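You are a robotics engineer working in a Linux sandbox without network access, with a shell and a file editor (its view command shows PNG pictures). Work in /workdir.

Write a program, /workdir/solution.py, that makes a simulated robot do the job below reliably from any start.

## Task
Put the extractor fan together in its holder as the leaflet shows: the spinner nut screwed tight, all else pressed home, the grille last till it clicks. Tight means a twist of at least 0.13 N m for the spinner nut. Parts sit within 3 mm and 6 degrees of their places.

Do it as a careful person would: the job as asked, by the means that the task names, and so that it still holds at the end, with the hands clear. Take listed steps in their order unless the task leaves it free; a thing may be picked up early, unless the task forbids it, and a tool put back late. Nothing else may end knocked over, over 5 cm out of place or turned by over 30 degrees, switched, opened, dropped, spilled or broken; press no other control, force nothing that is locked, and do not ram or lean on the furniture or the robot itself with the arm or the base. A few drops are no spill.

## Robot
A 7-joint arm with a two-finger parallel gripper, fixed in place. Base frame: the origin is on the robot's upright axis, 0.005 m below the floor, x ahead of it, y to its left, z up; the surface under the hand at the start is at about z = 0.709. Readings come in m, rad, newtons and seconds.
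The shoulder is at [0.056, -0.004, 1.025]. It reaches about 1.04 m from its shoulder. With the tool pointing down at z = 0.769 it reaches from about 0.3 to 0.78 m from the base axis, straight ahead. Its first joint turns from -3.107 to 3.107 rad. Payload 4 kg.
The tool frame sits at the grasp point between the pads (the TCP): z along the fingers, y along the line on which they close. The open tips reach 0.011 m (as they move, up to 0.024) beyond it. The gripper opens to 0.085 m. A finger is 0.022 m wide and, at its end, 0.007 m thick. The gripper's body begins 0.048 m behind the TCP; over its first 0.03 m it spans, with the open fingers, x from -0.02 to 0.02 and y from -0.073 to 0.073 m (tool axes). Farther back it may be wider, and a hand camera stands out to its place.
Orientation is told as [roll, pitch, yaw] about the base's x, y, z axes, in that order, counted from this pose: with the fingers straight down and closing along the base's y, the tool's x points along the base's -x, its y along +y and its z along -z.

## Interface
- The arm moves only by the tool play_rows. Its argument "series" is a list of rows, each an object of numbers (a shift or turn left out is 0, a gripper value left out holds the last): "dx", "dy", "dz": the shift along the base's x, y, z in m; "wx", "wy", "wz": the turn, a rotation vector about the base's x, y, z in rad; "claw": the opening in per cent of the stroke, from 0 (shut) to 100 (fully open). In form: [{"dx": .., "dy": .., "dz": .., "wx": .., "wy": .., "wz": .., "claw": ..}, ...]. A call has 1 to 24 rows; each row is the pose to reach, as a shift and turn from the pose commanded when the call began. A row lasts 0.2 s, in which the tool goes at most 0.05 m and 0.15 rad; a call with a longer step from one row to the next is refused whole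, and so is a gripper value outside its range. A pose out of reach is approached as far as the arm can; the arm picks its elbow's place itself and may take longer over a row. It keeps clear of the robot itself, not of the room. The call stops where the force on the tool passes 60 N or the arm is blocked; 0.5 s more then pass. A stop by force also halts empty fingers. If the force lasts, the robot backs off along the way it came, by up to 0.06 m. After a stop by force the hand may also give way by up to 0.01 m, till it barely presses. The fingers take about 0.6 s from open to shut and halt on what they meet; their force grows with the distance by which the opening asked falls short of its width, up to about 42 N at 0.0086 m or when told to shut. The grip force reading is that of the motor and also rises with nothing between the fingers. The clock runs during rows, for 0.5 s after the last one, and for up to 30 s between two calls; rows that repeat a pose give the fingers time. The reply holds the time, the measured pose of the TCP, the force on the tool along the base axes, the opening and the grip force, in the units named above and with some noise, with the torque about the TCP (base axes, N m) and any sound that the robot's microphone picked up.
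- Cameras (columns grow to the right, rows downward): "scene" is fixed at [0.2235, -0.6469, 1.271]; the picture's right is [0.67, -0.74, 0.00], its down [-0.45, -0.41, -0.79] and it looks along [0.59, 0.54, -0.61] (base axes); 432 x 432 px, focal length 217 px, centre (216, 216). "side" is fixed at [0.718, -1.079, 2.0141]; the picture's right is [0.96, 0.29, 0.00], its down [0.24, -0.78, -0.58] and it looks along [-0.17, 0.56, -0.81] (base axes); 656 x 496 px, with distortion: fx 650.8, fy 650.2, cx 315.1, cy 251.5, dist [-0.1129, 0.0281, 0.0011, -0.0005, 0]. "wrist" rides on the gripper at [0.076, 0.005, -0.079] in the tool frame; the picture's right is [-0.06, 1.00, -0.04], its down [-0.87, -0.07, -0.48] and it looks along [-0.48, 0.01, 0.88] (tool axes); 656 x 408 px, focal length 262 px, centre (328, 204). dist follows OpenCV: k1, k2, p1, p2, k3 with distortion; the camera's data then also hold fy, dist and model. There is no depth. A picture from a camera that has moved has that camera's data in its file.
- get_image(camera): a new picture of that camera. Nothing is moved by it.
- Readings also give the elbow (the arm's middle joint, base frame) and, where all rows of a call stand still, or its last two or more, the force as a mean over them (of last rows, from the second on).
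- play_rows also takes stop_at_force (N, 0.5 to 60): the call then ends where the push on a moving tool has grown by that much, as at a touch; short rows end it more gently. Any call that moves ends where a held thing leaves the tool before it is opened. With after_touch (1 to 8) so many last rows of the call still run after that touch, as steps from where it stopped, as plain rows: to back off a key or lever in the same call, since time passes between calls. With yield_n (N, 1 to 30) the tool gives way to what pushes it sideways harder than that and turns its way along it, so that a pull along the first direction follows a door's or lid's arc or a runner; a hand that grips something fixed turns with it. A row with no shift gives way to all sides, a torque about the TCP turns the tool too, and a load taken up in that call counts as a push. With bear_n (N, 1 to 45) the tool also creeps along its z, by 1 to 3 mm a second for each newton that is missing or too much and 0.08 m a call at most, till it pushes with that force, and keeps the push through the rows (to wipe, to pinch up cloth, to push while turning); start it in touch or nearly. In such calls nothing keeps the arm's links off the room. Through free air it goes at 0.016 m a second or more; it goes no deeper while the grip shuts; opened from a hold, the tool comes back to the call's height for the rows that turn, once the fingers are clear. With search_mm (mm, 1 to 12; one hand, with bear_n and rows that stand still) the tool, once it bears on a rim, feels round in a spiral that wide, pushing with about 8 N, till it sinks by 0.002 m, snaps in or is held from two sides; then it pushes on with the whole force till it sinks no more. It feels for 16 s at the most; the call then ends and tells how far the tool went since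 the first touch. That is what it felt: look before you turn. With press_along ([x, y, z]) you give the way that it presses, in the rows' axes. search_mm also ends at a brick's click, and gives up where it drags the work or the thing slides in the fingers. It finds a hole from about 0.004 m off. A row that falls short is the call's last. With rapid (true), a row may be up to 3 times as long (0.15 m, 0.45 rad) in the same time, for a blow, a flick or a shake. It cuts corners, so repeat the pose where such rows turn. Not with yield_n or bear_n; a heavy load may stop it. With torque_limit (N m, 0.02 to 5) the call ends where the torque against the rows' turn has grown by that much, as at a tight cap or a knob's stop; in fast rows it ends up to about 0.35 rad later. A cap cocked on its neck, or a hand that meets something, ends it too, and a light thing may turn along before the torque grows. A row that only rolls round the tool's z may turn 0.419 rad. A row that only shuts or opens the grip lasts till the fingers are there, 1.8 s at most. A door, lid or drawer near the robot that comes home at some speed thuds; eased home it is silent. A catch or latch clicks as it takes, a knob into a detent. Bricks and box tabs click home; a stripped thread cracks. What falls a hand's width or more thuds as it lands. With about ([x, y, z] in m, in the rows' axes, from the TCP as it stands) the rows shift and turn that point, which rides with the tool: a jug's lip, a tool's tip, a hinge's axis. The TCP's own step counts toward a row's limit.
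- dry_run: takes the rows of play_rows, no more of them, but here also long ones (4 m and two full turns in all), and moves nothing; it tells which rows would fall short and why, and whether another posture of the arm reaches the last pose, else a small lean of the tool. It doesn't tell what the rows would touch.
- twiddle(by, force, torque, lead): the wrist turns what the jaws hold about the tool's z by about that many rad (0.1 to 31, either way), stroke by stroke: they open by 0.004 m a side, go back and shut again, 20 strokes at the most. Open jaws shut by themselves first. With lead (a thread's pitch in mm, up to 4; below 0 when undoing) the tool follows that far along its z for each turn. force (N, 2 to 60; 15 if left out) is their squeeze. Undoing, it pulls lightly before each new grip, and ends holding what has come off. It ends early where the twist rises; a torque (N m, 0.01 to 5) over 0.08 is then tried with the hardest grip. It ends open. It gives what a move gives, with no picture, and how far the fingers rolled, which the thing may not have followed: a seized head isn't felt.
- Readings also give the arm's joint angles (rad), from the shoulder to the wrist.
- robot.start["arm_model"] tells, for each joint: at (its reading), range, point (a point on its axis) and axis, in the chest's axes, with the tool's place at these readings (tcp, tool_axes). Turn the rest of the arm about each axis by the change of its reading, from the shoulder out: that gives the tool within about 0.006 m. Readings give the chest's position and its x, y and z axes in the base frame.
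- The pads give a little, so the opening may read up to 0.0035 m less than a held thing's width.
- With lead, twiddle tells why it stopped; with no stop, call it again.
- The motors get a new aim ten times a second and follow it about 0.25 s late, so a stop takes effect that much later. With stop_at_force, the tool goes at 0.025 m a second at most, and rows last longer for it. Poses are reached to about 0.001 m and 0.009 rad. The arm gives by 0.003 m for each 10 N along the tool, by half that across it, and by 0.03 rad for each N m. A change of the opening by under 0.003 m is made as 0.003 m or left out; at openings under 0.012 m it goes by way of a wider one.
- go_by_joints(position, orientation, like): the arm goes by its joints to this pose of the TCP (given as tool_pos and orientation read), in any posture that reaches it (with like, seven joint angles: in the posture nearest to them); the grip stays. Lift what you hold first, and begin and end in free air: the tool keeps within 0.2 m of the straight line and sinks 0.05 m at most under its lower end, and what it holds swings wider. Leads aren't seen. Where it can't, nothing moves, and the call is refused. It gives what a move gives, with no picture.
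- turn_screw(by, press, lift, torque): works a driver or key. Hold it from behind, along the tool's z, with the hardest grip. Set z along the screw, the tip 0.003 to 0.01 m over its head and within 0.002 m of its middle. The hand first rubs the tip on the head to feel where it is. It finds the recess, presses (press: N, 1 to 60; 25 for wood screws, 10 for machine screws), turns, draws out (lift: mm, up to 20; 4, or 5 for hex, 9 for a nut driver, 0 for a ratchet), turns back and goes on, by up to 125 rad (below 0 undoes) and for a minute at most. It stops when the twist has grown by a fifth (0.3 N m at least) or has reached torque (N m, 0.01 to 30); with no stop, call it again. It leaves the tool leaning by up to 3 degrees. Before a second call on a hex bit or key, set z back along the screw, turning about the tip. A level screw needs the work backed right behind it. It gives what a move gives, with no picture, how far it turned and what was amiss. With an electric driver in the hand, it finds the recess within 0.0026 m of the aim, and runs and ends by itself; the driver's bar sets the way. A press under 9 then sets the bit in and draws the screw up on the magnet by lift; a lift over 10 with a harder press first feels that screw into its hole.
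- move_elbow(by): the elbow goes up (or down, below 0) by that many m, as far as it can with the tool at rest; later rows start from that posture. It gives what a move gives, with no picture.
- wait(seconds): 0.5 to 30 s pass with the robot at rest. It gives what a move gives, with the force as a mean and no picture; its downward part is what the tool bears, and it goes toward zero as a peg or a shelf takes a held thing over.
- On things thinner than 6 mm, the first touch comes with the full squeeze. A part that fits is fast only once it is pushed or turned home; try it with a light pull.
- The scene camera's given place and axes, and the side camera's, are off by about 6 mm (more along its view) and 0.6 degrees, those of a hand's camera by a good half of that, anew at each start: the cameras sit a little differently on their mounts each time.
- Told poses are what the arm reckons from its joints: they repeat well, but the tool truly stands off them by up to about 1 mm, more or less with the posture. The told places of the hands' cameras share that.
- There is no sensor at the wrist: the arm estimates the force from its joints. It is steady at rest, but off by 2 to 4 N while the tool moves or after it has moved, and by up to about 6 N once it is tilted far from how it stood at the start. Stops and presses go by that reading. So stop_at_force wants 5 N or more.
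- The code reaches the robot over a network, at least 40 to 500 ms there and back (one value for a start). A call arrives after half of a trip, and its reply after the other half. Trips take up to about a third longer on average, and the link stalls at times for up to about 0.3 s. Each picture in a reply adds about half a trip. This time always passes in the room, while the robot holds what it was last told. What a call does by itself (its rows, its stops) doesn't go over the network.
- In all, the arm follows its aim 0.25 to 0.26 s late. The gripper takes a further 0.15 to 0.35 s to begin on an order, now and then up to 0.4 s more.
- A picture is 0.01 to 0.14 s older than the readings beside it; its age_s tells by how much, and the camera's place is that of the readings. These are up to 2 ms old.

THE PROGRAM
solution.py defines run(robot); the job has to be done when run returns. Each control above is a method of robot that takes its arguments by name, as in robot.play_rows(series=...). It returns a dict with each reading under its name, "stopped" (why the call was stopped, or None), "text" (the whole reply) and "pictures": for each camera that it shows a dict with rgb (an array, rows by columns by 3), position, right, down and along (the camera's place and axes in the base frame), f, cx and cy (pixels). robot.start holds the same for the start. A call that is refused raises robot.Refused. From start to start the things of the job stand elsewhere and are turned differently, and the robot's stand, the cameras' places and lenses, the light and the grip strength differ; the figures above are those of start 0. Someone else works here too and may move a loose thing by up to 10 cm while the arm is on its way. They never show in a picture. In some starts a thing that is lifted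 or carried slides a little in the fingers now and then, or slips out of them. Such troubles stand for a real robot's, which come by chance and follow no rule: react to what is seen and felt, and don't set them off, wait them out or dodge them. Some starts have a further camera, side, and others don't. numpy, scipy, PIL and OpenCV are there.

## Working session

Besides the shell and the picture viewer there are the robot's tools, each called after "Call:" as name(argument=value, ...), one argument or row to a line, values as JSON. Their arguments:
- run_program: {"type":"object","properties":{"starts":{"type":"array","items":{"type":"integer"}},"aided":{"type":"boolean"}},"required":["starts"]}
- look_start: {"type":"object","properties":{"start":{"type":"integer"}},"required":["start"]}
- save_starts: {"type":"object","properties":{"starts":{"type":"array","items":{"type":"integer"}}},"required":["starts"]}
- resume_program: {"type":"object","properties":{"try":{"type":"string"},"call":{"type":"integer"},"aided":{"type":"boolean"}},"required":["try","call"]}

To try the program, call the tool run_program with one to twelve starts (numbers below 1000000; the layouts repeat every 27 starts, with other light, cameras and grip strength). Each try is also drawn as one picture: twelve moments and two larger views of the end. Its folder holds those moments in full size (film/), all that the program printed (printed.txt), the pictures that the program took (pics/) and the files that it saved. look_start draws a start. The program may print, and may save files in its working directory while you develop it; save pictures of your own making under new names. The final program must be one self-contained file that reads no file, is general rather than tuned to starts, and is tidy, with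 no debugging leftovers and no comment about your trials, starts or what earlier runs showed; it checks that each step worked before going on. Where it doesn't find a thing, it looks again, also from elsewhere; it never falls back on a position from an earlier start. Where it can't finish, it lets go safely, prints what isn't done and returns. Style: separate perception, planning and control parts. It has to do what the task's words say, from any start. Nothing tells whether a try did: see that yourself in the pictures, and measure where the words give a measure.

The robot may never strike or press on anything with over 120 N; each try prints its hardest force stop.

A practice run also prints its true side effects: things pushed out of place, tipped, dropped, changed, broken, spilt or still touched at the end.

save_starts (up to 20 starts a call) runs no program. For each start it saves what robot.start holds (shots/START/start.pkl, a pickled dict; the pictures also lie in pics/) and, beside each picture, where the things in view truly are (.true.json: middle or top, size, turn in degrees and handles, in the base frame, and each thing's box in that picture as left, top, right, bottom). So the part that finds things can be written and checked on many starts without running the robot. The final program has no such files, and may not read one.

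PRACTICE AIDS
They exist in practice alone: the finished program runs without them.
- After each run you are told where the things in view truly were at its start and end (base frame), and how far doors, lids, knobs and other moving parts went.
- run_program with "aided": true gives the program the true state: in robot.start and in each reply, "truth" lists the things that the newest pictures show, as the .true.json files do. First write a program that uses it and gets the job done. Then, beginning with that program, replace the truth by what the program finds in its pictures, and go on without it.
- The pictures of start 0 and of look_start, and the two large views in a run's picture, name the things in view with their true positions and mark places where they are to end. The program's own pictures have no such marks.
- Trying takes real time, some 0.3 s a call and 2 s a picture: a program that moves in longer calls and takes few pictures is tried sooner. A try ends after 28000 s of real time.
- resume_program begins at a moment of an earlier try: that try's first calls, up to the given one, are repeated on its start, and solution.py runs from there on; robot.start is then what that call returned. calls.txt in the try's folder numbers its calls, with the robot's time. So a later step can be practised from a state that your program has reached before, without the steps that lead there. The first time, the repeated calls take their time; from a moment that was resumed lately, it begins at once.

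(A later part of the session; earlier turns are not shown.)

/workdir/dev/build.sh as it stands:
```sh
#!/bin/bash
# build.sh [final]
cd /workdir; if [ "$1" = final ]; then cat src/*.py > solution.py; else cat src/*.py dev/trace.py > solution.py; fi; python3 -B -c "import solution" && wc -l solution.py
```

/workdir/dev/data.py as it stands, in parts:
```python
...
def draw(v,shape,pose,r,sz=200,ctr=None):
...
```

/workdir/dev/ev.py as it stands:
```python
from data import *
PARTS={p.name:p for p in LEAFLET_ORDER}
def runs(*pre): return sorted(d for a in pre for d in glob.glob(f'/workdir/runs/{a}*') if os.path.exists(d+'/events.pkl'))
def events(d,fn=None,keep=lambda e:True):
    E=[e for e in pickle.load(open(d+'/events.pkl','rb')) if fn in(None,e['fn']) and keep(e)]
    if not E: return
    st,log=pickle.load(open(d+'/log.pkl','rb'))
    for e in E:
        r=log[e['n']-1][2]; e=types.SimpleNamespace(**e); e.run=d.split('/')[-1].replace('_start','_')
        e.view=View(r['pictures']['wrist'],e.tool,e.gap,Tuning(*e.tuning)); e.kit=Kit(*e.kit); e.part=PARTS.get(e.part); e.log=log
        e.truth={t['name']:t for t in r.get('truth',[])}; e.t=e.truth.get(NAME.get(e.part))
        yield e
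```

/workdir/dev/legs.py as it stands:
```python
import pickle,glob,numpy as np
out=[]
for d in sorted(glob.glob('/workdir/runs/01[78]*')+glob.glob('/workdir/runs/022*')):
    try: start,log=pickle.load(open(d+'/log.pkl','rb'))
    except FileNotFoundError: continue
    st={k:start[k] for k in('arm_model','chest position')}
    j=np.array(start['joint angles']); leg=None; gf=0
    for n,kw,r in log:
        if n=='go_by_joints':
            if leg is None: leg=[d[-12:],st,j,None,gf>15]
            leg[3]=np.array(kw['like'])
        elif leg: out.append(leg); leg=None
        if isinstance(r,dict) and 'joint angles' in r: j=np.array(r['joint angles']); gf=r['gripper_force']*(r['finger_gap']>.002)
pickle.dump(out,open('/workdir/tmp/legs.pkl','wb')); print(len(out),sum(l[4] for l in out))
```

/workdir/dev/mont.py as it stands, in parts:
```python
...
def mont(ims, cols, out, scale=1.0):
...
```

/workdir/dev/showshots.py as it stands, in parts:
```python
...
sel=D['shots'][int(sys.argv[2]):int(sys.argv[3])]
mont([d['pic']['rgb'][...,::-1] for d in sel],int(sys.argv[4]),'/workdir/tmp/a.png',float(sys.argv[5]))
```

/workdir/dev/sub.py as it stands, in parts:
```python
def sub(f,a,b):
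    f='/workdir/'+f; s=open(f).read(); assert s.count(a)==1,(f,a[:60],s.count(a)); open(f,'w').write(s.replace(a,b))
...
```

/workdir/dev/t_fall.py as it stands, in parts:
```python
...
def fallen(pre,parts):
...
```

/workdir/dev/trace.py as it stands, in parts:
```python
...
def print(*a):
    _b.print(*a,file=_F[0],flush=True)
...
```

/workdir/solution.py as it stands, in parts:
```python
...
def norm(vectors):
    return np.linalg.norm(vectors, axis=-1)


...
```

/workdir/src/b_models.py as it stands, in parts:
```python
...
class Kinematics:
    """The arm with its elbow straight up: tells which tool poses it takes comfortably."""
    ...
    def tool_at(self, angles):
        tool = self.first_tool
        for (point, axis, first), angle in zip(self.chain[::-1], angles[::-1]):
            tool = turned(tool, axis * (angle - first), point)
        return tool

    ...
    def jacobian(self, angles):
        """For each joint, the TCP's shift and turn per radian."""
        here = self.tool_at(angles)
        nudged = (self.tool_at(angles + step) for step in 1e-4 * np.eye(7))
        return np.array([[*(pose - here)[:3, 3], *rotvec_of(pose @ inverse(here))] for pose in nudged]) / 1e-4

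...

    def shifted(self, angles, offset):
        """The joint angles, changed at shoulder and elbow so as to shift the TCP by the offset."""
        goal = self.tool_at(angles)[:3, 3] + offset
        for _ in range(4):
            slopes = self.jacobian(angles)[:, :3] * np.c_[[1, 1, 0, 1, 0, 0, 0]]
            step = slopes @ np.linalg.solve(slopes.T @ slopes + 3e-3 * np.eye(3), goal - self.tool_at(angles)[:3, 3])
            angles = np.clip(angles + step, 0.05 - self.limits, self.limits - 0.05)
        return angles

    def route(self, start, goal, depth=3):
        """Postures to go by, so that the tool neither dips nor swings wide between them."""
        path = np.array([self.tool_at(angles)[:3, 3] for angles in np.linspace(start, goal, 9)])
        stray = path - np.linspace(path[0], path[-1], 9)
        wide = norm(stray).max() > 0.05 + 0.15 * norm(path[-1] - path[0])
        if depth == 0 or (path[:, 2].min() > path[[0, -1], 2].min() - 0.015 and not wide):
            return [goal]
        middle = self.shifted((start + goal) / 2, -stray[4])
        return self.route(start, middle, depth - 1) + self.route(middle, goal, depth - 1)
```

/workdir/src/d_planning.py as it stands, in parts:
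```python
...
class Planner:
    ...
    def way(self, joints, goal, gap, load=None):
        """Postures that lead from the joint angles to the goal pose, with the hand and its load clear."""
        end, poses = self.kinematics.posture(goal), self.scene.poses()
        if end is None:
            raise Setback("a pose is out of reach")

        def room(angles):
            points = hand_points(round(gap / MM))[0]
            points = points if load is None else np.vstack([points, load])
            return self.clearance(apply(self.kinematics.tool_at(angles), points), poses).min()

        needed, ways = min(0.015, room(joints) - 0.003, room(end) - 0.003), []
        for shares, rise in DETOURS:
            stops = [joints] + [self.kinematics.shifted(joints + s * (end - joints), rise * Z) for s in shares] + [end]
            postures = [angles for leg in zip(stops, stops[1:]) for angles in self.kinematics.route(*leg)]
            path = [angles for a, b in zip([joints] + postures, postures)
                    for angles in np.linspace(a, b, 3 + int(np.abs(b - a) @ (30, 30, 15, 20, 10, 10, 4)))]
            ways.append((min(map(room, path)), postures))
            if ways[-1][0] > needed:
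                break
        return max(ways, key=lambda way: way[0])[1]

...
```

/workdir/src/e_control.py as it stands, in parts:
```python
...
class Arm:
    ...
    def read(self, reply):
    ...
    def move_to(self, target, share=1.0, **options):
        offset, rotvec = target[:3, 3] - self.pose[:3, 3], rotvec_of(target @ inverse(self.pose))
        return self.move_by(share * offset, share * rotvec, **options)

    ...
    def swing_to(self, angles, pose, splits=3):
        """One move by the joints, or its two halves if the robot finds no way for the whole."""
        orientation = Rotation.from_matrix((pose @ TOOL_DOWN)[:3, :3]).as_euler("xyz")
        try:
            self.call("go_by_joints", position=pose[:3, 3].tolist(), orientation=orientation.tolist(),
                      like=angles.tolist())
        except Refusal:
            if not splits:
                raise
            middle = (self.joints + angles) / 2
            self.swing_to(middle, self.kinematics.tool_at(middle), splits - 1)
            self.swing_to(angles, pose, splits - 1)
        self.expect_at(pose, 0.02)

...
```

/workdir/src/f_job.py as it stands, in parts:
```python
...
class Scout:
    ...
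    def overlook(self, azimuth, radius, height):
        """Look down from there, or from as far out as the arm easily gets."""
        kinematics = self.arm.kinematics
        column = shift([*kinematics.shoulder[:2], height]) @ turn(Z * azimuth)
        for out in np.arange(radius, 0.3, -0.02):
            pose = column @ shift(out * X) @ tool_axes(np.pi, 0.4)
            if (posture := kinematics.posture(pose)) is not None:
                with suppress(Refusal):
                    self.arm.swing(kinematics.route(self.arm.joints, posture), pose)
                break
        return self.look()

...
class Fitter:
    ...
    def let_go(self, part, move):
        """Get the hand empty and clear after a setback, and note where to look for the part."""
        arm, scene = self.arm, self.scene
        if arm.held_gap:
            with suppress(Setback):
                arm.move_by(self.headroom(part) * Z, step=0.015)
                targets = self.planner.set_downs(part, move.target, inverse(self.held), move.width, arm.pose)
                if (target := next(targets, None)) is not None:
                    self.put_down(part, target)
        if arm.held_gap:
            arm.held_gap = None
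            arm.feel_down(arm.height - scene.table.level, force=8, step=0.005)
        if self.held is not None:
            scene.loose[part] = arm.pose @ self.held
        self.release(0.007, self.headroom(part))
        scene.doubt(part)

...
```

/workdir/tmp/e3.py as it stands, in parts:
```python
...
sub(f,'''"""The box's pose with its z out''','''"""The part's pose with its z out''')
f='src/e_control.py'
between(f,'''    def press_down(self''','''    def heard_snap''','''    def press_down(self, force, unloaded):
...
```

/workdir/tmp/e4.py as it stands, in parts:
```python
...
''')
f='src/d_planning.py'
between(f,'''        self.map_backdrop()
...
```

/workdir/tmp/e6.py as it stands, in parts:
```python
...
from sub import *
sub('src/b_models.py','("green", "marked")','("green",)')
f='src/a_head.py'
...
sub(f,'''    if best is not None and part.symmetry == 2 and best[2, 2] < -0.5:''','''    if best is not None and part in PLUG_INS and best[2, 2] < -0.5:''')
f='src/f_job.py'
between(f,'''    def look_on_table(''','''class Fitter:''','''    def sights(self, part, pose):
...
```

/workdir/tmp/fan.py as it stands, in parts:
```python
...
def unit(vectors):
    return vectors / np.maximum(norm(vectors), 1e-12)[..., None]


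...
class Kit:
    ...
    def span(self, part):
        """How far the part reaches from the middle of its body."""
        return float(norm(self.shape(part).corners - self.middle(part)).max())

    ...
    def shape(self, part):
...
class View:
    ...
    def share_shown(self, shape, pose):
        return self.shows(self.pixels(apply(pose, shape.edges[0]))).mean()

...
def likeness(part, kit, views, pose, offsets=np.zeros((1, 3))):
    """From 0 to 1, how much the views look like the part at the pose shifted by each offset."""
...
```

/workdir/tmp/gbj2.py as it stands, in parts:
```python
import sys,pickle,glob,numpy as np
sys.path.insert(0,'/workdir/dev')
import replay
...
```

```bash
cd /workdir && grep -h FALLEN runs/025_start157/trace.txt | cut -c1-100; grep FALLEN runs/02[0-5]*/trace.txt | grep -v start157 | grep mouth | cut -c6-150; echo; grep -h FALLEN runs/02[3-5]*/trace.txt | grep -v mouth | cut -c1-130; cat dev/t_fall.py dev/t_route.py
```

```text
FALLEN timer module ([-54.0, -185.0, -71.0], 90.0, 's0.67', 'table') ('true', [-54.0, -185.0, -71.0]
FALLEN timer module ([6.0, -212.0, -71.0], 90.0, 's0.67', 'table') ('true', [6.0, -212.0, -71.0], 90
FALLEN timer module ([71.0, 1.0, 11.0], 3.0, 's0.47', 'mouth') ('true', [-188.0, -589.0, -810.0], 90
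FALLEN timer module ([79.0, -1.0, 17.0], 13.0, 's0.62', 'askew') ('true', [-188.0, -589.0, -810.0], 
FALLEN timer module ([80.0, -2.0, 20.0], 13.0, 's0.59', 'askew') ('true', [-188.0, -589.0, -810.0], 
FALLEN timer module ([79.0, -0.0, 19.0], 13.0, 's0.62', 'askew') ('true', [-188.0, -589.0, -810.0], 
FALLEN timer module None ('true', [-188.0, -589.0, -810.0], 90)
FALLEN timer module ([67.0, 2.0, 15.0], 12.0, 's0.61', 'askew') ('true', [-188.0, -589.0, -810.0], 9
FALLEN timer module None ('true', [-188.0, -589.0, -810.0], 90)
FALLEN timer module ([67.0, 2.0, 16.0], 13.0, 's0.61', 'askew') ('true', [-188.0, -589.0, -810.0], 9
FALLEN timer module ([79.0, -3.0, 21.0], 15.0, 's0.60', 'askew') ('true', [-188.0, -589.0, -810.0], 
FALLEN timer module ([82.0, -18.0, 27.0], 15.0, 's0.39', 'askew') ('true', [-188.0, -589.0, -810.0],
FALLEN timer module ([79.0, -11.0, 22.0], 14.0, 's0.43', 'askew') ('true', [-188.0, -589.0, -810.0],
FALLEN timer module ([80.0, -16.0, 20.0], 10.0, 's0.42', 'askew') ('true', [-188.0, -589.0, -810.0],
FALLEN timer module ([80.0, -3.0, 23.0], 11.0, 's0.61', 'askew') ('true', [-188.0, -589.0, -810.0], 
FALLEN timer module None ('true', [-188.0, -589.0, -810.0], 90)
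FALLEN timer module ([67.0, 2.0, 15.0], 11.0, 's0.62', 'askew') ('true', [-188.0, -589.0, -810.0], 9
FALLEN timer module ([79.0, -10.0, 22.0], 16.0, 's0.42', 'askew') ('true', [-188.0, -589.0, -810.0],
022_start125/trace.txt:FALLEN impeller ([1.0, -1.0, -8.0], 1.0, 's0.58', 'mouth') ('true', [1.0, -1.0, -9.0], 0)
022_start131/trace.txt:FALLEN spinner nut ([0.0, 0.0, 22.0], 1.0, 's0.56', 'mouth') ('true', [0.0, 0.0, 22.0], 0)
022_start131/trace.txt:FALLEN spinner nut ([0.0, -0.0, 23.0], 1.0, 's0.58', 'mouth') ('true', [-0.0, -0.0, 22.0], 0)
022_start133/trace.txt:FALLEN spinner nut ([-0.0, 0.0, 18.0], 1.0, 's0.59', 'mouth') ('true', [0.0, -0.0, 17.0], 0)
022_start133/trace.txt:FALLEN spinner nut ([-1.0, -0.0, 18.0], 1.0, 's0.51', 'mouth') ('true', [0.0, -0.0, 17.0], 0)

FALLEN timer module ([-378.0, -60.0, -51.0], 0.0, 's0.57', 'table') ('true', [-378.0, -60.0, -51.0], 0)
FALLEN timer module ([-380.0, -61.0, -51.0], 0.0, 's0.59', 'table') ('true', [-380.0, -60.0, -51.0], 0)
FALLEN timer module ([149.0, -103.0, -60.0], 0.0, 's0.67', 'table') ('true', [148.0, -103.0, -61.0], 0)
FALLEN grille ([-278.0, -4.0, -48.0], 0.0, 's0.58', 'table') ('true', [-278.0, -4.0, -48.0], 0)
FALLEN humidity sensor ([-401.0, -97.0, -57.0], 0.0, 's0.60', 'table') ('true', [-400.0, -96.0, -58.0], 0)
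FALLEN motor ([-56.0, -139.0, -28.0], 0.0, 's0.59', 'table') ('true', [-56.0, -140.0, -28.0], 0)
FALLEN timer module ([114.0, 66.0, -54.0], 90.0, 's0.59', 'table') ('true', [114.0, 66.0, -54.0], 90)
FALLEN timer module ([114.0, 99.0, -54.0], 90.0, 's0.64', 'table') ('true', [114.0, 99.0, -54.0], 90)
FALLEN timer module ([115.0, 99.0, -54.0], 90.0, 's0.63', 'table') ('true', [114.0, 99.0, -54.0], 90)
FALLEN timer module ([114.0, 99.0, -54.0], 90.0, 's0.64', 'table') ('true', [114.0, 99.0, -54.0], 90)
FALLEN timer module ([114.0, 98.0, -54.0], 90.0, 's0.65', 'table') ('true', [114.0, 99.0, -54.0], 90)
FALLEN timer module ([114.0, 98.0, -54.0], 90.0, 's0.64', 'table') ('true', [114.0, 99.0, -54.0], 90)
FALLEN timer module ([114.0, 99.0, -54.0], 90.0, 's0.63', 'table') ('true', [114.0, 99.0, -54.0], 90)
FALLEN timer module ([115.0, 98.0, -54.0], 90.0, 's0.63', 'table') ('true', [114.0, 99.0, -54.0], 90)
FALLEN timer module ([114.0, 98.0, -54.0], 90.0, 's0.63', 'table') ('true', [114.0, 99.0, -54.0], 90)
FALLEN timer module ([114.0, 98.0, -54.0], 90.0, 's0.64', 'table') ('true', [114.0, 99.0, -54.0], 90)
FALLEN timer module ([115.0, 98.0, -54.0], 90.0, 's0.65', 'table') ('true', [114.0, 99.0, -54.0], 90)
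FALLEN timer module ([114.0, 99.0, -54.0], 90.0, 's0.66', 'table') ('true', [114.0, 99.0, -54.0], 90)
FALLEN timer module ([115.0, 99.0, -54.0], 90.0, 's0.63', 'table') ('true', [114.0, 99.0, -54.0], 90)
FALLEN timer module ([115.0, 99.0, -54.0], 90.0, 's0.65', 'table') ('true', [114.0, 99.0, -54.0], 90)
FALLEN timer module ([114.0, 99.0, -54.0], 90.0, 's0.64', 'table') ('true', [114.0, 99.0, -54.0], 90)
FALLEN timer module ([-382.0, -76.0, -53.0], 0.0, 's0.63', 'table') ('true', [-382.0, -76.0, -53.0], 180)
FALLEN capacitor ([-184.0, -31.0, -55.0], 92.0, 's0.43', 'askew') ('true', [-184.0, -31.0, -56.0], 90)
FALLEN grille ([1.0, -9.0, 32.0], 0.0, 's0.57', 'askew') ('true', [1.0, -9.0, 29.0], 0)
FALLEN motor None ('true', [160.0, -160.0, -30.0], 180)
FALLEN motor ([-12.0, 27.0, 9.0], 55.0, 's0.35', 'askew') ('true', [160.0, -160.0, -30.0], 180)
FALLEN motor None ('true', [160.0, -160.0, -30.0], 180)
FALLEN motor None ('true', [160.0, -160.0, -30.0], 180)
FALLEN motor ([-153.0, 216.0, -30.0], 0.0, 's0.27', 'table') ('true', [160.0, -160.0, -30.0], 180)
FALLEN motor ([-154.0, 217.0, -30.0], 0.0, 's0.30', 'table') ('true', [160.0, -160.0, -30.0], 180)
FALLEN motor ([-158.0, 213.0, -30.0], 0.0, 's0.29', 'table') ('true', [160.0, -160.0, -30.0], 180)
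FALLEN motor ([-150.0, 218.0, -30.0], 0.0, 's0.31', 'table') ('true', [160.0, -160.0, -30.0], 180)
FALLEN motor ([-158.0, 213.0, -30.0], 0.0, 's0.28', 'table') ('true', [160.0, -160.0, -30.0], 180)
FALLEN motor ([-152.0, 216.0, -30.0], 0.0, 's0.33', 'table') ('true', [160.0, -160.0, -30.0], 180)
FALLEN motor ([-162.0, 210.0, -30.0], 0.0, 's0.27', 'table') ('true', [160.0, -160.0, -30.0], 180)
FALLEN motor ([-49.0, 252.0, 24.0], 147.0, 's0.30', 'askew') ('true', [160.0, -160.0, -30.0], 180)
FALLEN motor ([-1.0, 4.0, -26.0], 14.0, 's0.38', 'askew') ('true', [160.0, -160.0, -30.0], 180)
FALLEN motor None ('true', [160.0, -160.0, -30.0], 180)
FALLEN motor ([231.0, -83.0, -49.0], 90.0, 's0.48', 'table') ('true', [231.0, -83.0, -49.0], 90)
FALLEN motor ([192.0, -78.0, -43.0], 90.0, 's0.60', 'table') ('true', [193.0, -78.0, -44.0], 90)
FALLEN timer module ([243.0, 16.0, -57.0], 90.0, 's0.61', 'table') ('true', [243.0, 16.0, -58.0], 90)
FALLEN motor ([241.0, -153.0, -33.0], 0.0, 's0.53', 'table') ('true', [241.0, -154.0, -33.0], 0)
FALLEN motor ([242.0, -153.0, -33.0], 0.0, 's0.55', 'table') ('true', [242.0, -153.0, -33.0], 0)
FALLEN terminal block ([210.0, -107.0, -61.0], 90.0, 's0.60', 'table') ('true', [210.0, -107.0, -61.0], 90)
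FALLEN timer module ([-54.0, -185.0, -71.0], 90.0, 's0.67', 'table') ('true', [-54.0, -185.0, -71.0], 90)
FALLEN timer module ([6.0, -212.0, -71.0], 90.0, 's0.67', 'table') ('true', [6.0, -212.0, -71.0], 90)
FALLEN timer module ([79.0, -1.0, 17.0], 13.0, 's0.62', 'askew') ('true', [-188.0, -589.0, -810.0], 90)
FALLEN timer module ([80.0, -2.0, 20.0], 13.0, 's0.59', 'askew') ('true', [-188.0, -589.0, -810.0], 90)
FALLEN timer module ([79.0, -0.0, 19.0], 13.0, 's0.62', 'askew') ('true', [-188.0, -589.0, -810.0], 90)
FALLEN timer module None ('true', [-188.0, -589.0, -810.0], 90)
FALLEN timer module ([67.0, 2.0, 15.0], 12.0, 's0.61', 'askew') ('true', [-188.0, -589.0, -810.0], 90)
FALLEN timer module None ('true', [-188.0, -589.0, -810.0], 90)
FALLEN timer module ([67.0, 2.0, 16.0], 13.0, 's0.61', 'askew') ('true', [-188.0, -589.0, -810.0], 90)
FALLEN timer module ([79.0, -3.0, 21.0], 15.0, 's0.60', 'askew') ('true', [-188.0, -589.0, -810.0], 90)
FALLEN timer module ([82.0, -18.0, 27.0], 15.0, 's0.39', 'askew') ('true', [-188.0, -589.0, -810.0], 90)
FALLEN timer module ([79.0, -11.0, 22.0], 14.0, 's0.43', 'askew') ('true', [-188.0, -589.0, -810.0], 90)
FALLEN timer module ([80.0, -16.0, 20.0], 10.0, 's0.42', 'askew') ('true', [-188.0, -589.0, -810.0], 90)
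FALLEN timer module ([80.0, -3.0, 23.0], 11.0, 's0.61', 'askew') ('true', [-188.0, -589.0, -810.0], 90)
FALLEN timer module None ('true', [-188.0, -589.0, -810.0], 90)
FALLEN timer module ([67.0, 2.0, 15.0], 11.0, 's0.62', 'askew') ('true', [-188.0, -589.0, -810.0], 90)
FALLEN timer module ([79.0, -10.0, 22.0], 16.0, 's0.42', 'askew') ('true', [-188.0, -589.0, -810.0], 90)
FALLEN terminal block ([168.0, -48.0, -68.0], 90.0, 's0.69', 'table') ('true', [169.0, -47.0, -68.0], 90)
FALLEN terminal block ([142.0, 40.0, -65.0], 0.0, 's0.55', 'table') ('true', [142.0, 41.0, -65.0], 0)
"""t_fall.py parts runs"""
from ev import *
def fallen(pre,parts):
    for d in runs(*pre):
        for e in events(d,'fallen',lambda e:e['part'][:3] in parts):
            t=Table.__new__(Table); t.__dict__.update(e.table)
            xs,ys=np.meshgrid(*(np.arange(end,-end,t.CELL) for end in t.CORNER)); t.cells=apply(t.frame,np.dstack([xs,ys,0*xs]))
            e.scene=Scene(e.kit,e.housing,t,{PARTS[k]:v for k,v in e.loose.items()},[PARTS[k] for k in e.fitted])
            if hasattr(e.scene,'map_backdrop'): e.scene.map_backdrop()
            e.V=[View(e.log[n-1][2]['pictures']['wrist'],tool,gap,e.view.tuning) for n,tool,gap in e.views]
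            e.t=([t for n,_,_ in e.views for t in e.log[n-1][2]['truth'] if t['name']==NAME[e.part]] or [None])[-1]
            if e.t: e.c=np.array(e.t['centre']); yield e
if __name__=='__main__':
    ims=[]
    for e in fallen(sys.argv[2:],sys.argv[1]):
        t0=time.time(); P=likely_perches(e.part,e.V,e.scene,e.pose)[:4]
        r=search_fallen(e.part,e.V,e.scene,e.pose)
        print(e.run,e.n,e.part.name[:3],np.round(apply(inverse(e.housing),e.c)/MM),e.t['tilt'],'perch',np.round(norm(P-e.c)/MM),'->',None if r is None else 'err %.1f tilt %.0f s%.2f %s'%(norm(centre(e.part,e.kit,r)-e.c)/MM,57.3*angle_between(r[:3,2],Z),likeness(e.part,e.kit,e.V,r)[0],'T' if e.scene.on_table(e.part,r) else ''),'%.0fs'%(time.time()-t0),flush=True)
        ims+=[label(draw(v,e.kit.shape(e.part),shift([9,9,0]) if r is None else r,1.4*e.kit.span(e.part),160,e.c),f'{e.run[4:]} {e.n}') for v in e.V]
    mont(ims,8,f'/workdir/tmp/f_{sys.argv[1]}.png')
import sys,pickle; sys.path.insert(0,'/workdir')
from solution import *
R=[]
for d,st,a,b,held in pickle.load(open('/workdir/tmp/legs.pkl','rb')):
    if not held and len(R)%3: R.append(None); continue
    K=Kinematics(st); P=K.route(a,b)
    path=np.array([K.tool_at(q)[:3,3] for u,v in zip([a]+P,P) for q in np.linspace(u,v,9)])
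    p0,p1=path[0],path[-1]; t=np.clip((path-p0)@(p1-p0)/max(norm(p1-p0)**2,1e-9),0,1)
    stray=norm((path-p0-np.outer(t,p1-p0))[:,:2]).max()
    R.append((held,len(P),stray,min(p0[2],p1[2])-path[:,2].min(),norm(path[:,:2]).min(),max((np.abs(q)-K.limits).max() for q in P),path[:,2].max()-max(p0[2],p1[2])))
R=np.array([r for r in R if r])
for h in(0,1):
    r=R[R[:,0]==h]; print('held',h,len(r),'stops',np.bincount(r[:,1].astype(int)),'stray',np.percentile(r[:,2],[50,90,99,100]).round(3),'dip',r[:,3].max().round(3),'radius',np.sort(r[:,4])[:4].round(2),'limit',np.sort(r[:,5])[-4:].round(2),'rise',np.percentile(r[:,6],[50,90,100]).round(3))
```

```bash
cd /workdir && cat src/c1_view.py src/c2_housing.py
```

```text
# ======================================================================================
# Perception: pictures of the hand's camera
# ======================================================================================

HUES = {"blue": (221, 22, 0.38), "orange": (28, 17, 0.42), "red": (0, 18, 0.38)}    # middle, spread, least saturation


@dataclass(frozen=True, eq=False)
class Tuning:
    """What is learnt about camera and light: the error of its told pose, and two colours."""
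    mount: np.ndarray = field(default_factory=lambda: np.eye(4))
    white: np.ndarray = field(default_factory=lambda: np.full(3, 180.0))
    table: np.ndarray = field(default_factory=lambda: np.zeros(3))


def chroma_of(colours):
    logs = np.log(colours + 6)
    return logs - logs.mean(-1, keepdims=True)


def grown(mask, pixels):
    """The mask widened by so many pixels, or narrowed if they are negative."""
    disc = cv2.getStructuringElement(cv2.MORPH_ELLIPSE, (2 * abs(pixels) + 1,) * 2)
    return (cv2.dilate if pixels > 0 else cv2.erode)(mask.astype(np.uint8), disc) > 0


def sample(image, pixels, smoothly=cv2.INTER_LINEAR):
    """The image's values at a list or a table of pixel positions."""
    if len(pixels) == 0:
        return np.zeros((0, *image.shape[2:]))
    table = np.asarray(pixels, np.float32).reshape(len(pixels), -1, 2)
    values = cv2.remap(np.asarray(image, np.float32), table[..., 0], table[..., 1], smoothly)
    return values.reshape(np.shape(pixels)[:-1] + image.shape[2:])


def blobs_of(mask, least_area):
    """The convex outlines of a mask's patches."""
    outlines = cv2.findContours(mask.astype(np.uint8), cv2.RETR_EXTERNAL, cv2.CHAIN_APPROX_SIMPLE)[0]
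    return [hull for hull in map(cv2.convexHull, outlines) if cv2.contourArea(hull) >= least_area]


def camera_of(picture):
    return frame(np.transpose([picture["right"], picture["down"], picture["along"]]), picture["position"])


class View:
    """One picture, with the pose of the tool and the fingers' gap at that moment."""

    def __init__(self, picture, tool, gap, tuning):
        self.picture, self.tool, self.gap, self.tuning = picture, tool, gap, tuning
        self.camera = camera_of(picture) @ tuning.mount
        self.to_camera, self.eye = inverse(self.camera), self.camera[:3, 3]
        self.focal, self.centre = picture["f"], np.array([picture["cx"], picture["cy"]]) - 0.5

    def retuned(self, tuning):
        return View(self.picture, self.tool, self.gap, tuning)

    def flatten(self, local):
        """Pixel positions of points in the camera's frame."""
        return self.centre + self.focal * local[..., :2] / np.maximum(local[..., 2:], 0.005)

    def pixels(self, points):
        return self.flatten(apply(self.to_camera, points))

    def values(self, image, points):
        return sample(image, self.pixels(points))

    def on_level(self, pixels, level):
        """Where the rays through pixels meet a horizontal plane."""
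        rays = (pixels - self.centre) / self.focal @ self.camera[:3, :2].T + self.camera[:3, 2]
        return self.eye + rays * (level - self.eye[2]) / np.minimum(rays[..., 2:], -0.01)

    def mask_of(self, clouds):
        """The pixels that the convex hulls of some clouds of points cover."""
        mask = np.zeros(self.rgb.shape[:2], np.uint8)
        for cloud in clouds:
            cv2.fillConvexPoly(mask, cv2.convexHull(np.round(8 * self.pixels(cloud)).astype(np.int32)), 1, shift=3)
        return mask > 0

    def silhouette(self, pieces, pose):
        return self.mask_of(apply(pose, np.vstack(piece.rings())) for piece in pieces)

    @cached_property
    def clear(self):
        """The pixels that the hand does not cover."""
        hand = grown(self.silhouette(hand_blocks(self.gap)[:11], self.tool), 4)
        return np.pad(~hand[3:-3, 3:-3], 3)

    def behind(self, clouds):
        """The same view, but blind where some clouds of points cover it."""
        view = copy(self)
        view.clear = self.clear & ~grown(self.mask_of(clouds), 2)
        return view

    def shows(self, pixels):
        return sample(self.clear, pixels) > 0.5

    def share_shown(self, shape, pose):
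        return self.shows(self.pixels(apply(pose, shape.edges[0]))).mean()

    @cached_property
    def rgb(self):
        return np.asarray(self.picture["rgb"], np.float32)

    @cached_property
    def smooth(self):
        return cv2.GaussianBlur(self.rgb, (0, 0), 0.7)

    @cached_property
    def chroma(self):
        return chroma_of(self.smooth)

    @cached_property
    def hsv(self):
        """Hue in degrees, saturation, and brightness as a share of white."""
        return cv2.split(cv2.cvtColor(np.float32(self.smooth / self.tuning.white), cv2.COLOR_RGB2HSV))

    @cached_property
    def tints(self):
        """For each colour's name, the pixels that have it."""
        hue, saturation, light = self.hsv
        white, table = chroma_of(self.tuning.white), chroma_of(self.tuning.table)
        table_light = max(self.tuning.table / self.tuning.white)
        chroma = cv2.GaussianBlur(self.chroma, (0, 0), 0.8)
        greenness, table_greenness = (chroma - white)[..., 1], (table - white)[1]
        neutral = (greenness < 0.4 * table_greenness) & (saturation < 0.36)
        cool = (chroma - white) @ (Z - X) > 0.03
        tints = {name: (np.abs(wrap(hue - middle, 360)) < spread) & (saturation > least) & (light > 0.1)
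                 for name, (middle, spread, least) in HUES.items()}
        slits = cv2.morphologyEx(light, cv2.MORPH_BLACKHAT, np.ones((7, 7))) > 0.2
        tints.update(metal=~tints["orange"] & (light > 0.17),
                     white=(saturation < 0.14) & (light > 0.6) & (greenness < 0.5 * table_greenness),
                     pale=neutral & (light > 0.25),
                     grey=neutral & cool & (light < 0.9),
                     black=(neutral & (light < 0.8)) | (light < 0.33 * table_light),
                     green=(greenness > table_greenness + 0.07) & (np.abs(hue - 130) < 35),
                     table=(norm(chroma - table) < 0.11) & ~neutral & (light > 0.15),
                     slotted=grown(grown(slits, 4), -8))
        return {**tints, "marked": ~tints["table"] | (light > 1.4 * table_light)}

    @cached_property
    def edginess(self):
        """From 0 to 1, how clearly the colour changes along each of eight directions."""
        right, down = (cv2.Sobel(self.smooth, -1, *order, scale=1 / 8) for order in ((1, 0), (0, 1)))
        slopes = np.array([norm(cv2.addWeighted(right, np.cos(a), down, np.sin(a), 0)) for a in np.arange(8) * np.pi / 8])
        slopes = np.maximum(slopes - np.roll(slopes, 4, 0), 0)
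        return np.float16(slopes / (slopes + 6))

    def edge_offsets(self, pixels, normals, reach):
        """How far along its normal each pixel has a colour edge nearby, and how strong that is."""
        steps = np.arange(-reach - 1, reach + 1.01, 0.5)
        across = pixels[:, None] + normals[:, None] * steps[:, None]
        tangents = normals[:, None, ::-1] * [1, -1]
        profiles = np.mean([sample(self.rgb, across + k * tangents, cv2.INTER_CUBIC) for k in (-1, 0, 1)], 0)
        slopes = norm(profiles[:, 2:] - profiles[:, :-2])
        before, here, after, steps = slopes[:, :-2], slopes[:, 1:-1], slopes[:, 2:], steps[2:-2]
        peaks = here * (here > before) * (here >= after)
        best = np.arange(len(pixels)), (peaks * np.exp(-(steps / reach) ** 2)).argmax(1)
        fraction = (after - before)[best] / np.maximum((2 * here - before - after)[best], 1e-3)
        return steps[best[1]] + 0.25 * np.clip(fraction, -1, 1), peaks[best]

    def outline(self, shape, to_camera):
        """The shape's edge points in sight, with their pixels and their normals in the picture."""
        points, along = shape.visible_edges(inverse(to_camera)[:3, 3])
        pixels = self.flatten(apply(to_camera, points))
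        normals = unit(self.flatten(apply(to_camera, points + 0.1 * MM * along)) - pixels)[:, ::-1] * [1, -1]
        seen = self.shows(pixels)
        return points[seen], pixels[seen], normals[seen]


def fit_edges(views, shape, to_camera, spread, reaches=(3, 2, 1.5, 1.5)):
    """Fit the parameters of to_camera(parameters, view), zero at first, to the edges in the views.

    The spread tells how far each may stray. Returns them, and the share of the edges that show.
    """
    spread = np.asarray(spread, float)
    parameters = np.zeros(len(spread))
    for reach in reaches:
        rows = [np.zeros((0, len(spread) + 2))]
        for view in views:
            points, pixels, normals = view.outline(shape, to_camera(parameters, view))
            if len(points):
                nudged = (view.flatten(apply(to_camera(parameters + step, view), points))
                          for step in 1e-3 * np.diag(spread))
                slopes = [1e3 * ((moved - pixels) * normals).sum(1) for moved in nudged]
                rows.append(np.transpose([*view.edge_offsets(pixels, normals, reach), *slopes]))
        rows = np.vstack(rows)
        if len(rows) < 10:
            return parameters, 0.0
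        offsets, strengths, slopes = rows[:, 0], np.minimum(rows[:, 1] / 20, 1), rows[:, 2:]
        step = np.zeros(len(spread))
        for softness in np.linspace(reach, reach / 4, 8):
            weighted = slopes.T * strengths / (1 + ((offsets - slopes @ step) / softness) ** 2)
            step = np.linalg.solve(weighted @ slopes + np.eye(len(spread)), weighted @ offsets - parameters / spread)
        parameters = parameters + step * spread
    return parameters, float(np.mean(strengths * (np.abs(offsets - slopes @ step) < 0.9)))


def nudge(parameters):
    """A small motion from three shifts and a rotation vector."""
    return shift(parameters[:3]) @ turn(parameters[3:6])


# ======================================================================================
# Perception: the housing and the table
# ======================================================================================

MOUNT_SPREAD = np.array([4 * MM, 4 * MM, 6 * MM, 0.008, 0.008, 0.008])


def spot_housing(view, level):
    """The pixels of the blue and the orange socket, if the view shows the housing near that level."""
    kit = Kit()
    warmth = np.uint8(np.clip(128 + 60 * (view.chroma[..., 0] - view.chroma[..., 2]), 0, 255))
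    warmer = (np.float32(warmth) - cv2.medianBlur(warmth, 41)) / 60 * view.clear
    plate = kit.metres([(x, y, 0) for x in (-62, -50, 50, 62) for y in (-62, -50, 50, 62)])
    duct = kit.drum(34, -20, 0).rings()[0]
    sockets, walls = [], []
    for part, contrast in ((TIMER, -warmer), (TERMINAL, warmer)):
        blobs = [blob for least in (0.15, 0.3, 0.5) for blob in blobs_of(contrast > least, 50)]
        boxes = [cv2.minAreaRect(np.float32(view.on_level(blob[:, 0], level)[:, :2])) for blob in blobs]
        sockets.append([(np.array([*middle, level]), max(sides) / (part.body[0] + 8) / MM)
                        for middle, sides, _ in boxes if 0.25 < min(sides) / max(sides) < 0.8])
        corners = kit.socket(part, 2).rings()[0]
        walls.append((np.linspace(corners, np.roll(corners, 1, 0), 8).reshape(-1, 3), grown(contrast > 0.15, 1)))
    best, best_score = None, 0.5
    for (blue, blue_scale), (orange, orange_scale) in itertools.product(*sockets):
        scale = norm(blue - orange) / (2 * TIMER.seat[0] * MM)
        if 0.55 < scale < 1.8 and max(abs(blue_scale / scale - 1), abs(orange_scale / scale - 1)) < 0.2:
            pose = shift((blue + orange) / 2) @ turn(Z * heading(blue - orange)) @ frame(scale * np.eye(3))
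            plate_light, duct_light = (view.values(view.hsv[2], apply(pose, points)) for points in (plate, duct))
            score = np.mean(plate_light > 1.7 * np.percentile(duct_light, 30))
            score *= np.prod([view.values(tinted, apply(pose, wall)).mean() for wall, tinted in walls])
            if score > best_score:
                best, best_score = view.pixels([blue, orange]), score
    return best


def triangulate_housing(views, level):
    """A first pose and width of the housing, and the camera's error, from views that show it."""
    spots = [(view, pixels) for view in views if (pixels := spot_housing(view, level)) is not None]
    if len(spots) < 2:
        return None
    sockets = np.array([TIMER.seat, TERMINAL.seat]) + 4 * Z

    def misfit(guess):
        points = apply(shift(guess[:3]) @ turn(Z * guess[3]), sockets * guess[4] * MM)
        errors = [view.flatten(apply(inverse(view.camera @ nudge(guess[5:])), points)) - pixels for view, pixels in spots]
        return np.r_[np.ravel(errors), (guess[4] - 1) / 0.2, guess[5:] / MOUNT_SPREAD]

    blue, orange = (spots[0][0].on_level(pixel, level) for pixel in spots[0][1])
    guess = np.r_[(blue + orange) / 2, heading(blue - orange), 1, np.zeros(6)]
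    guess = least_squares(misfit, guess, loss="soft_l1", x_scale=0.01).x
    return shift(guess[:3]) @ turn(Z * guess[3]), guess[4] * MM, nudge(guess[5:])


def calibrate(views, housing, kit, level_spread, tall_spread):
    """Fit the housing's pose, the kit's scale and the camera's error to close views all round."""
    def to_camera(guess, view):
        stretch = frame(np.diag(1 + guess[[4, 4, 5]]))
        return inverse(view.camera @ nudge(guess[6:])) @ housing @ shift(guess[:3]) @ turn(Z * guess[3]) @ stretch

    spread = [5 * MM, 5 * MM, level_spread, 0.05, 0.03, tall_spread, *MOUNT_SPREAD]
    guess, support = fit_edges(views, kit.housing, to_camera, spread, (3, 3, 2, 2, 1.5, 1.5))
    if support < 0.4:
        raise Setback("the housing does not match its drawing")
    kit = Kit(kit.wide * (1 + guess[4]), kit.tall * (1 + guess[5]))
    return housing @ shift(guess[:3]) @ turn(Z * guess[3]), kit, nudge(guess[6:])


def learn_colours(views, housing, kit):
    """The views' tuning, with the white of the housing's plate and the colour of the table round it."""
    plate = [(x, y, 0) for x in (-62, -50, 50, 62) for y in (-62, -50, 50, 62)]
    table = [(x, y, -PLATE_HEIGHT) for x in range(-300, 301, 15) for y in range(-150, 91, 15) if abs(x) > 130]
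    colours = []
    for points in (plate, table):
        spots = [view.pixels(apply(housing, kit.metres(points))) for view in views]
        colours.append(np.vstack([sample(view.smooth, pixels)[view.shows(pixels)] for view, pixels in zip(views, spots)]))
    chromas = chroma_of(colours[1])
    alike = max((norm(chromas - chroma) < 0.05 for chroma in chromas[::10]), key=np.sum)
    return Tuning(views[0].tuning.mount, np.median(colours[0], 0), np.median(colours[1][alike], 0))


class Table:
    """A map of the table top, as a grid of cells in the housing's axes."""
    CELL = 0.004
    CORNER = np.array([-0.9, -0.5])

    def __init__(self, housing, level, views):
        self.level = level
        self.frame = frame(housing[:3, :3], [*housing[:2, 3], level])
        xs, ys = np.meshgrid(*(np.arange(end, -end, self.CELL) for end in self.CORNER))
        self.cells = apply(self.frame, np.dstack([xs, ys, 0 * xs]))
        seen = in_sight = 0
        for view in views:
            seen = seen + grown(grown(view.values(view.tints["table"] & view.clear, self.cells) > 0.5, -2), 2)
            in_sight = in_sight + view.values(view.clear, self.cells)
        _, patches, stats, _ = cv2.connectedComponentsWithStats(np.uint8(seen > 0))
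        self.bare = patches == 1 + stats[1:, cv2.CC_STAT_AREA].argmax()
        self.empty = self.bare & (seen > 0.7 * in_sight)
        outline = cv2.convexHull(cv2.findNonZero(np.uint8(self.bare)))
        self.top = cv2.fillConvexPoly(np.zeros(xs.shape, np.uint8), outline, 1) > 0

    def values(self, grid, points):
        return sample(grid, (apply(inverse(self.frame), points)[..., :2] - self.CORNER) / self.CELL)
```

```bash
cd /workdir && export OMP_NUM_THREADS=1 OPENBLAS_NUM_THREADS=1 && cat dev/ev.py && cat > tmp/f157.py <<'E'
import sys; sys.path.insert(0,'/workdir/dev')
from t_fall import *
ims=[]
for i,e in enumerate(fallen(['025_start157'],'tim')):
    if i in (2,3,7):
        r=e.out
        print(e.n,[round(float(likeness(e.part,e.kit,[v],r)[0]),2) for v in e.V],[round(v.share_shown(e.kit.shape(e.part),r),2) for v in e.V],[np.round(unit(r[:3,3]-v.eye),2).tolist() for v in e.V])
        ims+=[draw(v,e.kit.shape(e.part),r,2*e.kit.span(e.part),280,r[:3,3]) for v in e.V]
mont(ims,4,'/workdir/tmp/a.png')
E
python3 tmp/f157.py
```

```text
from data import *
PARTS={p.name:p for p in LEAFLET_ORDER}
def runs(*pre): return sorted(d for a in pre for d in glob.glob(f'/workdir/runs/{a}*') if os.path.exists(d+'/events.pkl'))
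def events(d,fn=None,keep=lambda e:True):
    E=[e for e in pickle.load(open(d+'/events.pkl','rb')) if fn in(None,e['fn']) and keep(e)]
    if not E: return
    st,log=pickle.load(open(d+'/log.pkl','rb'))
    for e in E:
        r=log[e['n']-1][2]; e=types.SimpleNamespace(**e); e.run=d.split('/')[-1].replace('_start','_')
        e.view=View(r['pictures']['wrist'],e.tool,e.gap,Tuning(*e.tuning)); e.kit=Kit(*e.kit); e.part=PARTS.get(e.part); e.log=log
        e.truth={t['name']:t for t in r.get('truth',[])}; e.t=e.truth.get(NAME.get(e.part))
        yield e
221 [0.47, 0.0, 0.0, 0.0] [np.float64(0.85), np.float64(0.0), np.float64(0.0), np.float64(0.0)] [[0.54, -0.61, -0.58], [0.47, -0.39, -0.8], [0.01, -0.62, -0.78], [0.19, -0.79, -0.58]]
244 [0.65, 0.53, 0.53, 0.61] [np.float64(1.0), np.float64(1.0), np.float64(1.0), np.float64(1.0)] [[0.1, 0.08, -0.99], [-0.18, -0.04, -0.98], [-0.15, -0.11, -0.98], [0.1, 0.08, -0.99]]
307 [0.58, 0.59, 0.59, 0.59] [np.float64(1.0), np.float64(1.0), np.float64(1.0), np.float64(1.0)] [[-0.3, -0.33, -0.9], [-0.08, -0.21, -0.97], [-0.08, -0.21, -0.97], [-0.25, -0.26, -0.93]]
```

View /workdir/tmp/a.png

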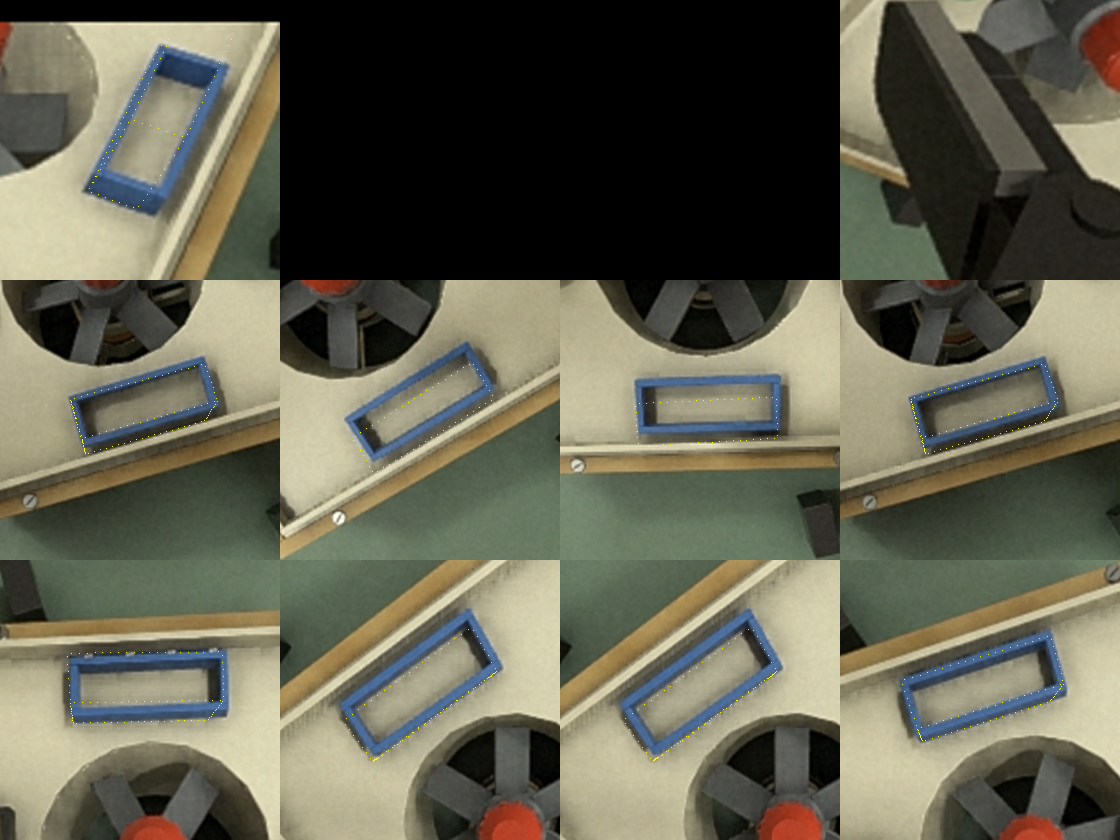

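```bash
cd /workdir && export OMP_NUM_THREADS=1 OPENBLAS_NUM_THREADS=1 && cat dev/sub.py && cat > tmp/e1.py <<'E'
import sys; sys.path.insert(0,'/workdir/dev')
from sub import *
sub('e_control.py','''        """One move by the joints, or its two halves if the robot finds no way for the whole."""''',
'''        """One move by the joints; if the robot finds no way, its two halves, and a short rest in a straight line."""''')
sub('e_control.py','''            if not splits:
                raise
            middle = (self.joints + angles) / 2
            self.swing_to(middle, self.kinematics.tool_at(middle), splits - 1)
            self.swing_to(angles, pose, splits - 1)
''','''            if splits:
                middle = (self.joints + angles) / 2
                self.swing_to(middle, self.kinematics.tool_at(middle), splits - 1)
                self.swing_to(angles, pose, splits - 1)
            else:
                self.move_to(pose)
''')
sub('f_job.py','with suppress(Refusal):','with suppress(Setback):')
s=open('/workdir/src/b_models.py').read()
i=s.index('    def route(self')
s=s[:i]+'''    def squared(self, angles):
        """The joint angles, changed at the wrist so that the fingers close level."""
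        for _ in range(4):
            across = self.tool_at(angles)[:3, 1]
            slopes = np.cross(self.jacobian(angles)[:, 3:], across)[:, 2] * (0, 0, 0, 0, 1, 1, 1)
            angles = self.within_limits(angles - slopes * across[2] / (slopes @ slopes + 0.05))
        return angles

    def route(self, start, goal, loaded=False, depth=3):
        """Postures to go by, so that the tool neither dips nor swings wide, nor rolls a load over sideways."""
        tools = np.array([self.tool_at(angles) for angles in np.linspace(start, goal, 9)])
        path, rolls = tools[:, :3, 3], np.abs(tools[:, 2, 1])
        line = np.linspace(path[0], path[-1], 9)
        dips = path[:, 2].min() < line[:, 2].min() - 0.015
        swings = norm(path - line).max() > 0.05 + 0.15 * norm(path[-1] - path[0])
        rolls_over = loaded and rolls.max() > max(0.25, rolls[0] + 0.05, rolls[-1] + 0.05)
        if depth == 0 or not (dips or swings or rolls_over):
            return [goal]
        middle = self.squared((start + goal) / 2) if loaded else (start + goal) / 2
        middle = self.shifted(middle, line[4] - self.tool_at(middle)[:3, 3])
        return self.route(start, middle, loaded, depth - 1) + self.route(middle, goal, loaded, depth - 1)


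'''
open('/workdir/src/b_models.py','w').write(s)
sub('b_models.py','angles = np.clip(angles + step, 0.05 - self.limits, self.limits - 0.05)','angles = self.within_limits(angles + step)')
sub('b_models.py','''    def shifted(self, angles, offset):''','''    def within_limits(self, angles):
        return np.clip(angles, 0.05 - self.limits, self.limits - 0.05)

    def shifted(self, angles, offset):''')
sub('d_planning.py','self.kinematics.route(*leg)]','self.kinematics.route(*leg, load is not None)]')
E
python3 tmp/e1.py && sed -i "s#glob.glob('/workdir/runs/01\[78\]\*')+glob.glob('/workdir/runs/022\*')#glob.glob('/workdir/runs/02[2345]*')#" dev/legs.py && python3 dev/legs.py && bash dev/build.sh && cat > dev/t_route.py <<'E'
import sys,pickle; sys.path.insert(0,'/workdir')
from solution import *
for loaded in (False,True):
    R=[]
    for d,st,a,b,held in pickle.load(open('/workdir/tmp/legs.pkl','rb')):
        if not held: continue
        K=Kinematics(st); P=K.route(a,b,loaded)
        T=np.array([K.tool_at(q) for u,v in zip([a]+P,P) for q in np.linspace(u,v,9)]); path=T[:,:3,3]
        if abs(T[-1,2,1])>.27: continue
        p0,p1=path[0],path[-1]; t=np.clip((path-p0)@(p1-p0)/max(norm(p1-p0)**2,1e-9),0,1)
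        stray=norm((path-p0-np.outer(t,p1-p0))[:,:2]).max()
        R.append((np.abs(T[:,2,1]).max(),len(P),stray,min(p0[2],p1[2])-path[:,2].min(),norm(path[:,:2]).min(),max((np.abs(q)-K.limits).max() for q in P),path[:,2].max()-max(p0[2],p1[2]),np.abs(np.diff([a]+P,axis=0)).max(1).sum()))
    r=np.array(R); pc=lambda k:np.percentile(r[:,k],[50,75,90,95,99,100]).round(3)
    print(loaded,len(r),'roll',pc(0),'stops',np.bincount(r[:,1].astype(int)),'stray',pc(2),'dip',pc(3),'radius',np.sort(r[:,4])[:4].round(2),'limit',np.sort(r[:,5])[-4:].round(2),'rise',pc(6),'travel',pc(7))
E
python3 dev/t_route.py
```

```text
def sub(f,a,b):
    f='/workdir/'+f; s=open(f).read(); assert s.count(a)==1,(f,a[:60],s.count(a)); open(f,'w').write(s.replace(a,b))
def between(f,a,b,new):
    """replace from the start of a up to (not including) b"""
    f='/workdir/'+f; s=open(f).read(); assert s.count(a)==1,(f,a,s.count(a)); i=s.index(a); j=s.index(b,i+1) if b else len(s); open(f,'w').write(s[:i]+new+s[j:])
held 0 697 stops [  0 656  38   2   1] stray [0.009 0.036 0.148 0.162] dip 0.014 radius [0.25 0.34 0.35 0.36] limit [-0.08 -0.07 -0.06 -0.05] rise [0.    0.    0.041]
held 1 338 stops [  0 275  25  23  15] stray [0.013 0.035 0.075 0.114] dip 0.015 radius [0.18 0.19 0.35 0.36] limit [-0.13 -0.12 -0.12 -0.1 ] rise [0.    0.    0.014]Traceback (most recent call last):
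  File "/workdir/tmp/e1.py", line 3, in <module>
    sub('e_control.py','''        """One move by the joints, or its two halves if the robot finds no way for the whole."""''',
    ~~~^^^^^^^^^^^^^^^^^^^^^^^^^^^^^^^^^^^^^^^^^^^^^^^^^^^^^^^^^^^^^^^^^^^^^^^^^^^^^^^^^^^^^^^^^^^^^^^^^^^^^^^^^^^^^^^^^^^^^^^
    '''        """One move by the joints; if the robot finds no way, its two halves, and a short rest in a straight line."""''')
    ^^^^^^^^^^^^^^^^^^^^^^^^^^^^^^^^^^^^^^^^^^^^^^^^^^^^^^^^^^^^^^^^^^^^^^^^^^^^^^^^^^^^^^^^^^^^^^^^^^^^^^^^^^^^^^^^^^^^^^^^^^^^
  File "/workdir/dev/sub.py", line 2, in sub
    f='/workdir/'+f; s=open(f).read(); assert s.count(a)==1,(f,a[:60],s.count(a)); open(f,'w').write(s.replace(a,b))
                       ~~~~^^^
FileNotFoundError: [Errno 2] No such file or directory: '/workdir/e_control.py'
```

```bash
cd /workdir && export OMP_NUM_THREADS=1 OPENBLAS_NUM_THREADS=1 && sed -i "s#f='/workdir/'+f;#f='/workdir/'+('' if '/' in f else 'src/')+f;#" dev/sub.py
cat > dev/t_route.py <<'E'
import sys,pickle; sys.path.insert(0,'/workdir')
from solution import *
for loaded in (False,True):
    R=[]
    for d,st,a,b,held in pickle.load(open('/workdir/tmp/legs.pkl','rb')):
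        if not held: continue
        K=Kinematics(st); P=K.route(a,b,loaded)
        T=np.array([K.tool_at(q) for u,v in zip([a]+P,P) for q in np.linspace(u,v,9)]); path=T[:,:3,3]
        if abs(T[-1,2,1])>.27: continue
        p0,p1=path[0],path[-1]; t=np.clip((path-p0)@(p1-p0)/max(norm(p1-p0)**2,1e-9),0,1)
        stray=norm((path-p0-np.outer(t,p1-p0))[:,:2]).max()
        R.append((np.abs(T[:,2,1]).max(),len(P),stray,min(p0[2],p1[2])-path[:,2].min(),norm(path[:,:2]).min(),max((np.abs(q)-K.limits).max() for q in P),path[:,2].max()-max(p0[2],p1[2]),np.abs(np.diff([a]+P,axis=0)).max(1).sum()))
    r=np.array(R); pc=lambda k:np.percentile(r[:,k],[50,75,90,95,99,100]).round(3)
    print(loaded,len(r),'roll',pc(0),'stops',np.bincount(r[:,1].astype(int)),'stray',pc(2),'dip',pc(3),'radius',np.sort(r[:,4])[:4].round(2),'limit',np.sort(r[:,5])[-4:].round(2),'rise',pc(6),'travel',pc(7))
E
python3 tmp/e1.py && sed -i "s#glob.glob('/workdir/runs/01\[78\]\*')+glob.glob('/workdir/runs/022\*')#glob.glob('/workdir/runs/02[2345]*')#" dev/legs.py && python3 dev/legs.py && bash dev/build.sh && python3 dev/t_route.py
```

```text
3408 459
2050 solution.py
False 457 roll [0.004 0.084 0.605 0.711 0.763 0.866] stops [  0 371  35  32  19] stray [0.015 0.024 0.036 0.049 0.062 0.075] dip [0.    0.002 0.008 0.011 0.014 0.015] radius [0.19 0.34 0.35 0.36] limit [-0.11 -0.1  -0.1  -0.05] rise [0.    0.    0.    0.001 0.004 0.015] travel [0.712 1.57  2.457 3.182 3.558 4.649]
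True 457 roll [0.004 0.07  0.219 0.254 0.366 0.417] stops [  0 338   5  43  58  12   1] stray [0.014 0.022 0.035 0.048 0.061 0.075] dip [0.    0.004 0.01  0.012 0.014 0.037] radius [0.19 0.34 0.35 0.36] limit [-0.1  -0.1  -0.05 -0.05] rise [0.    0.    0.    0.    0.006 0.013] travel [0.712 1.679 2.726 3.395 4.18  4.809]
```

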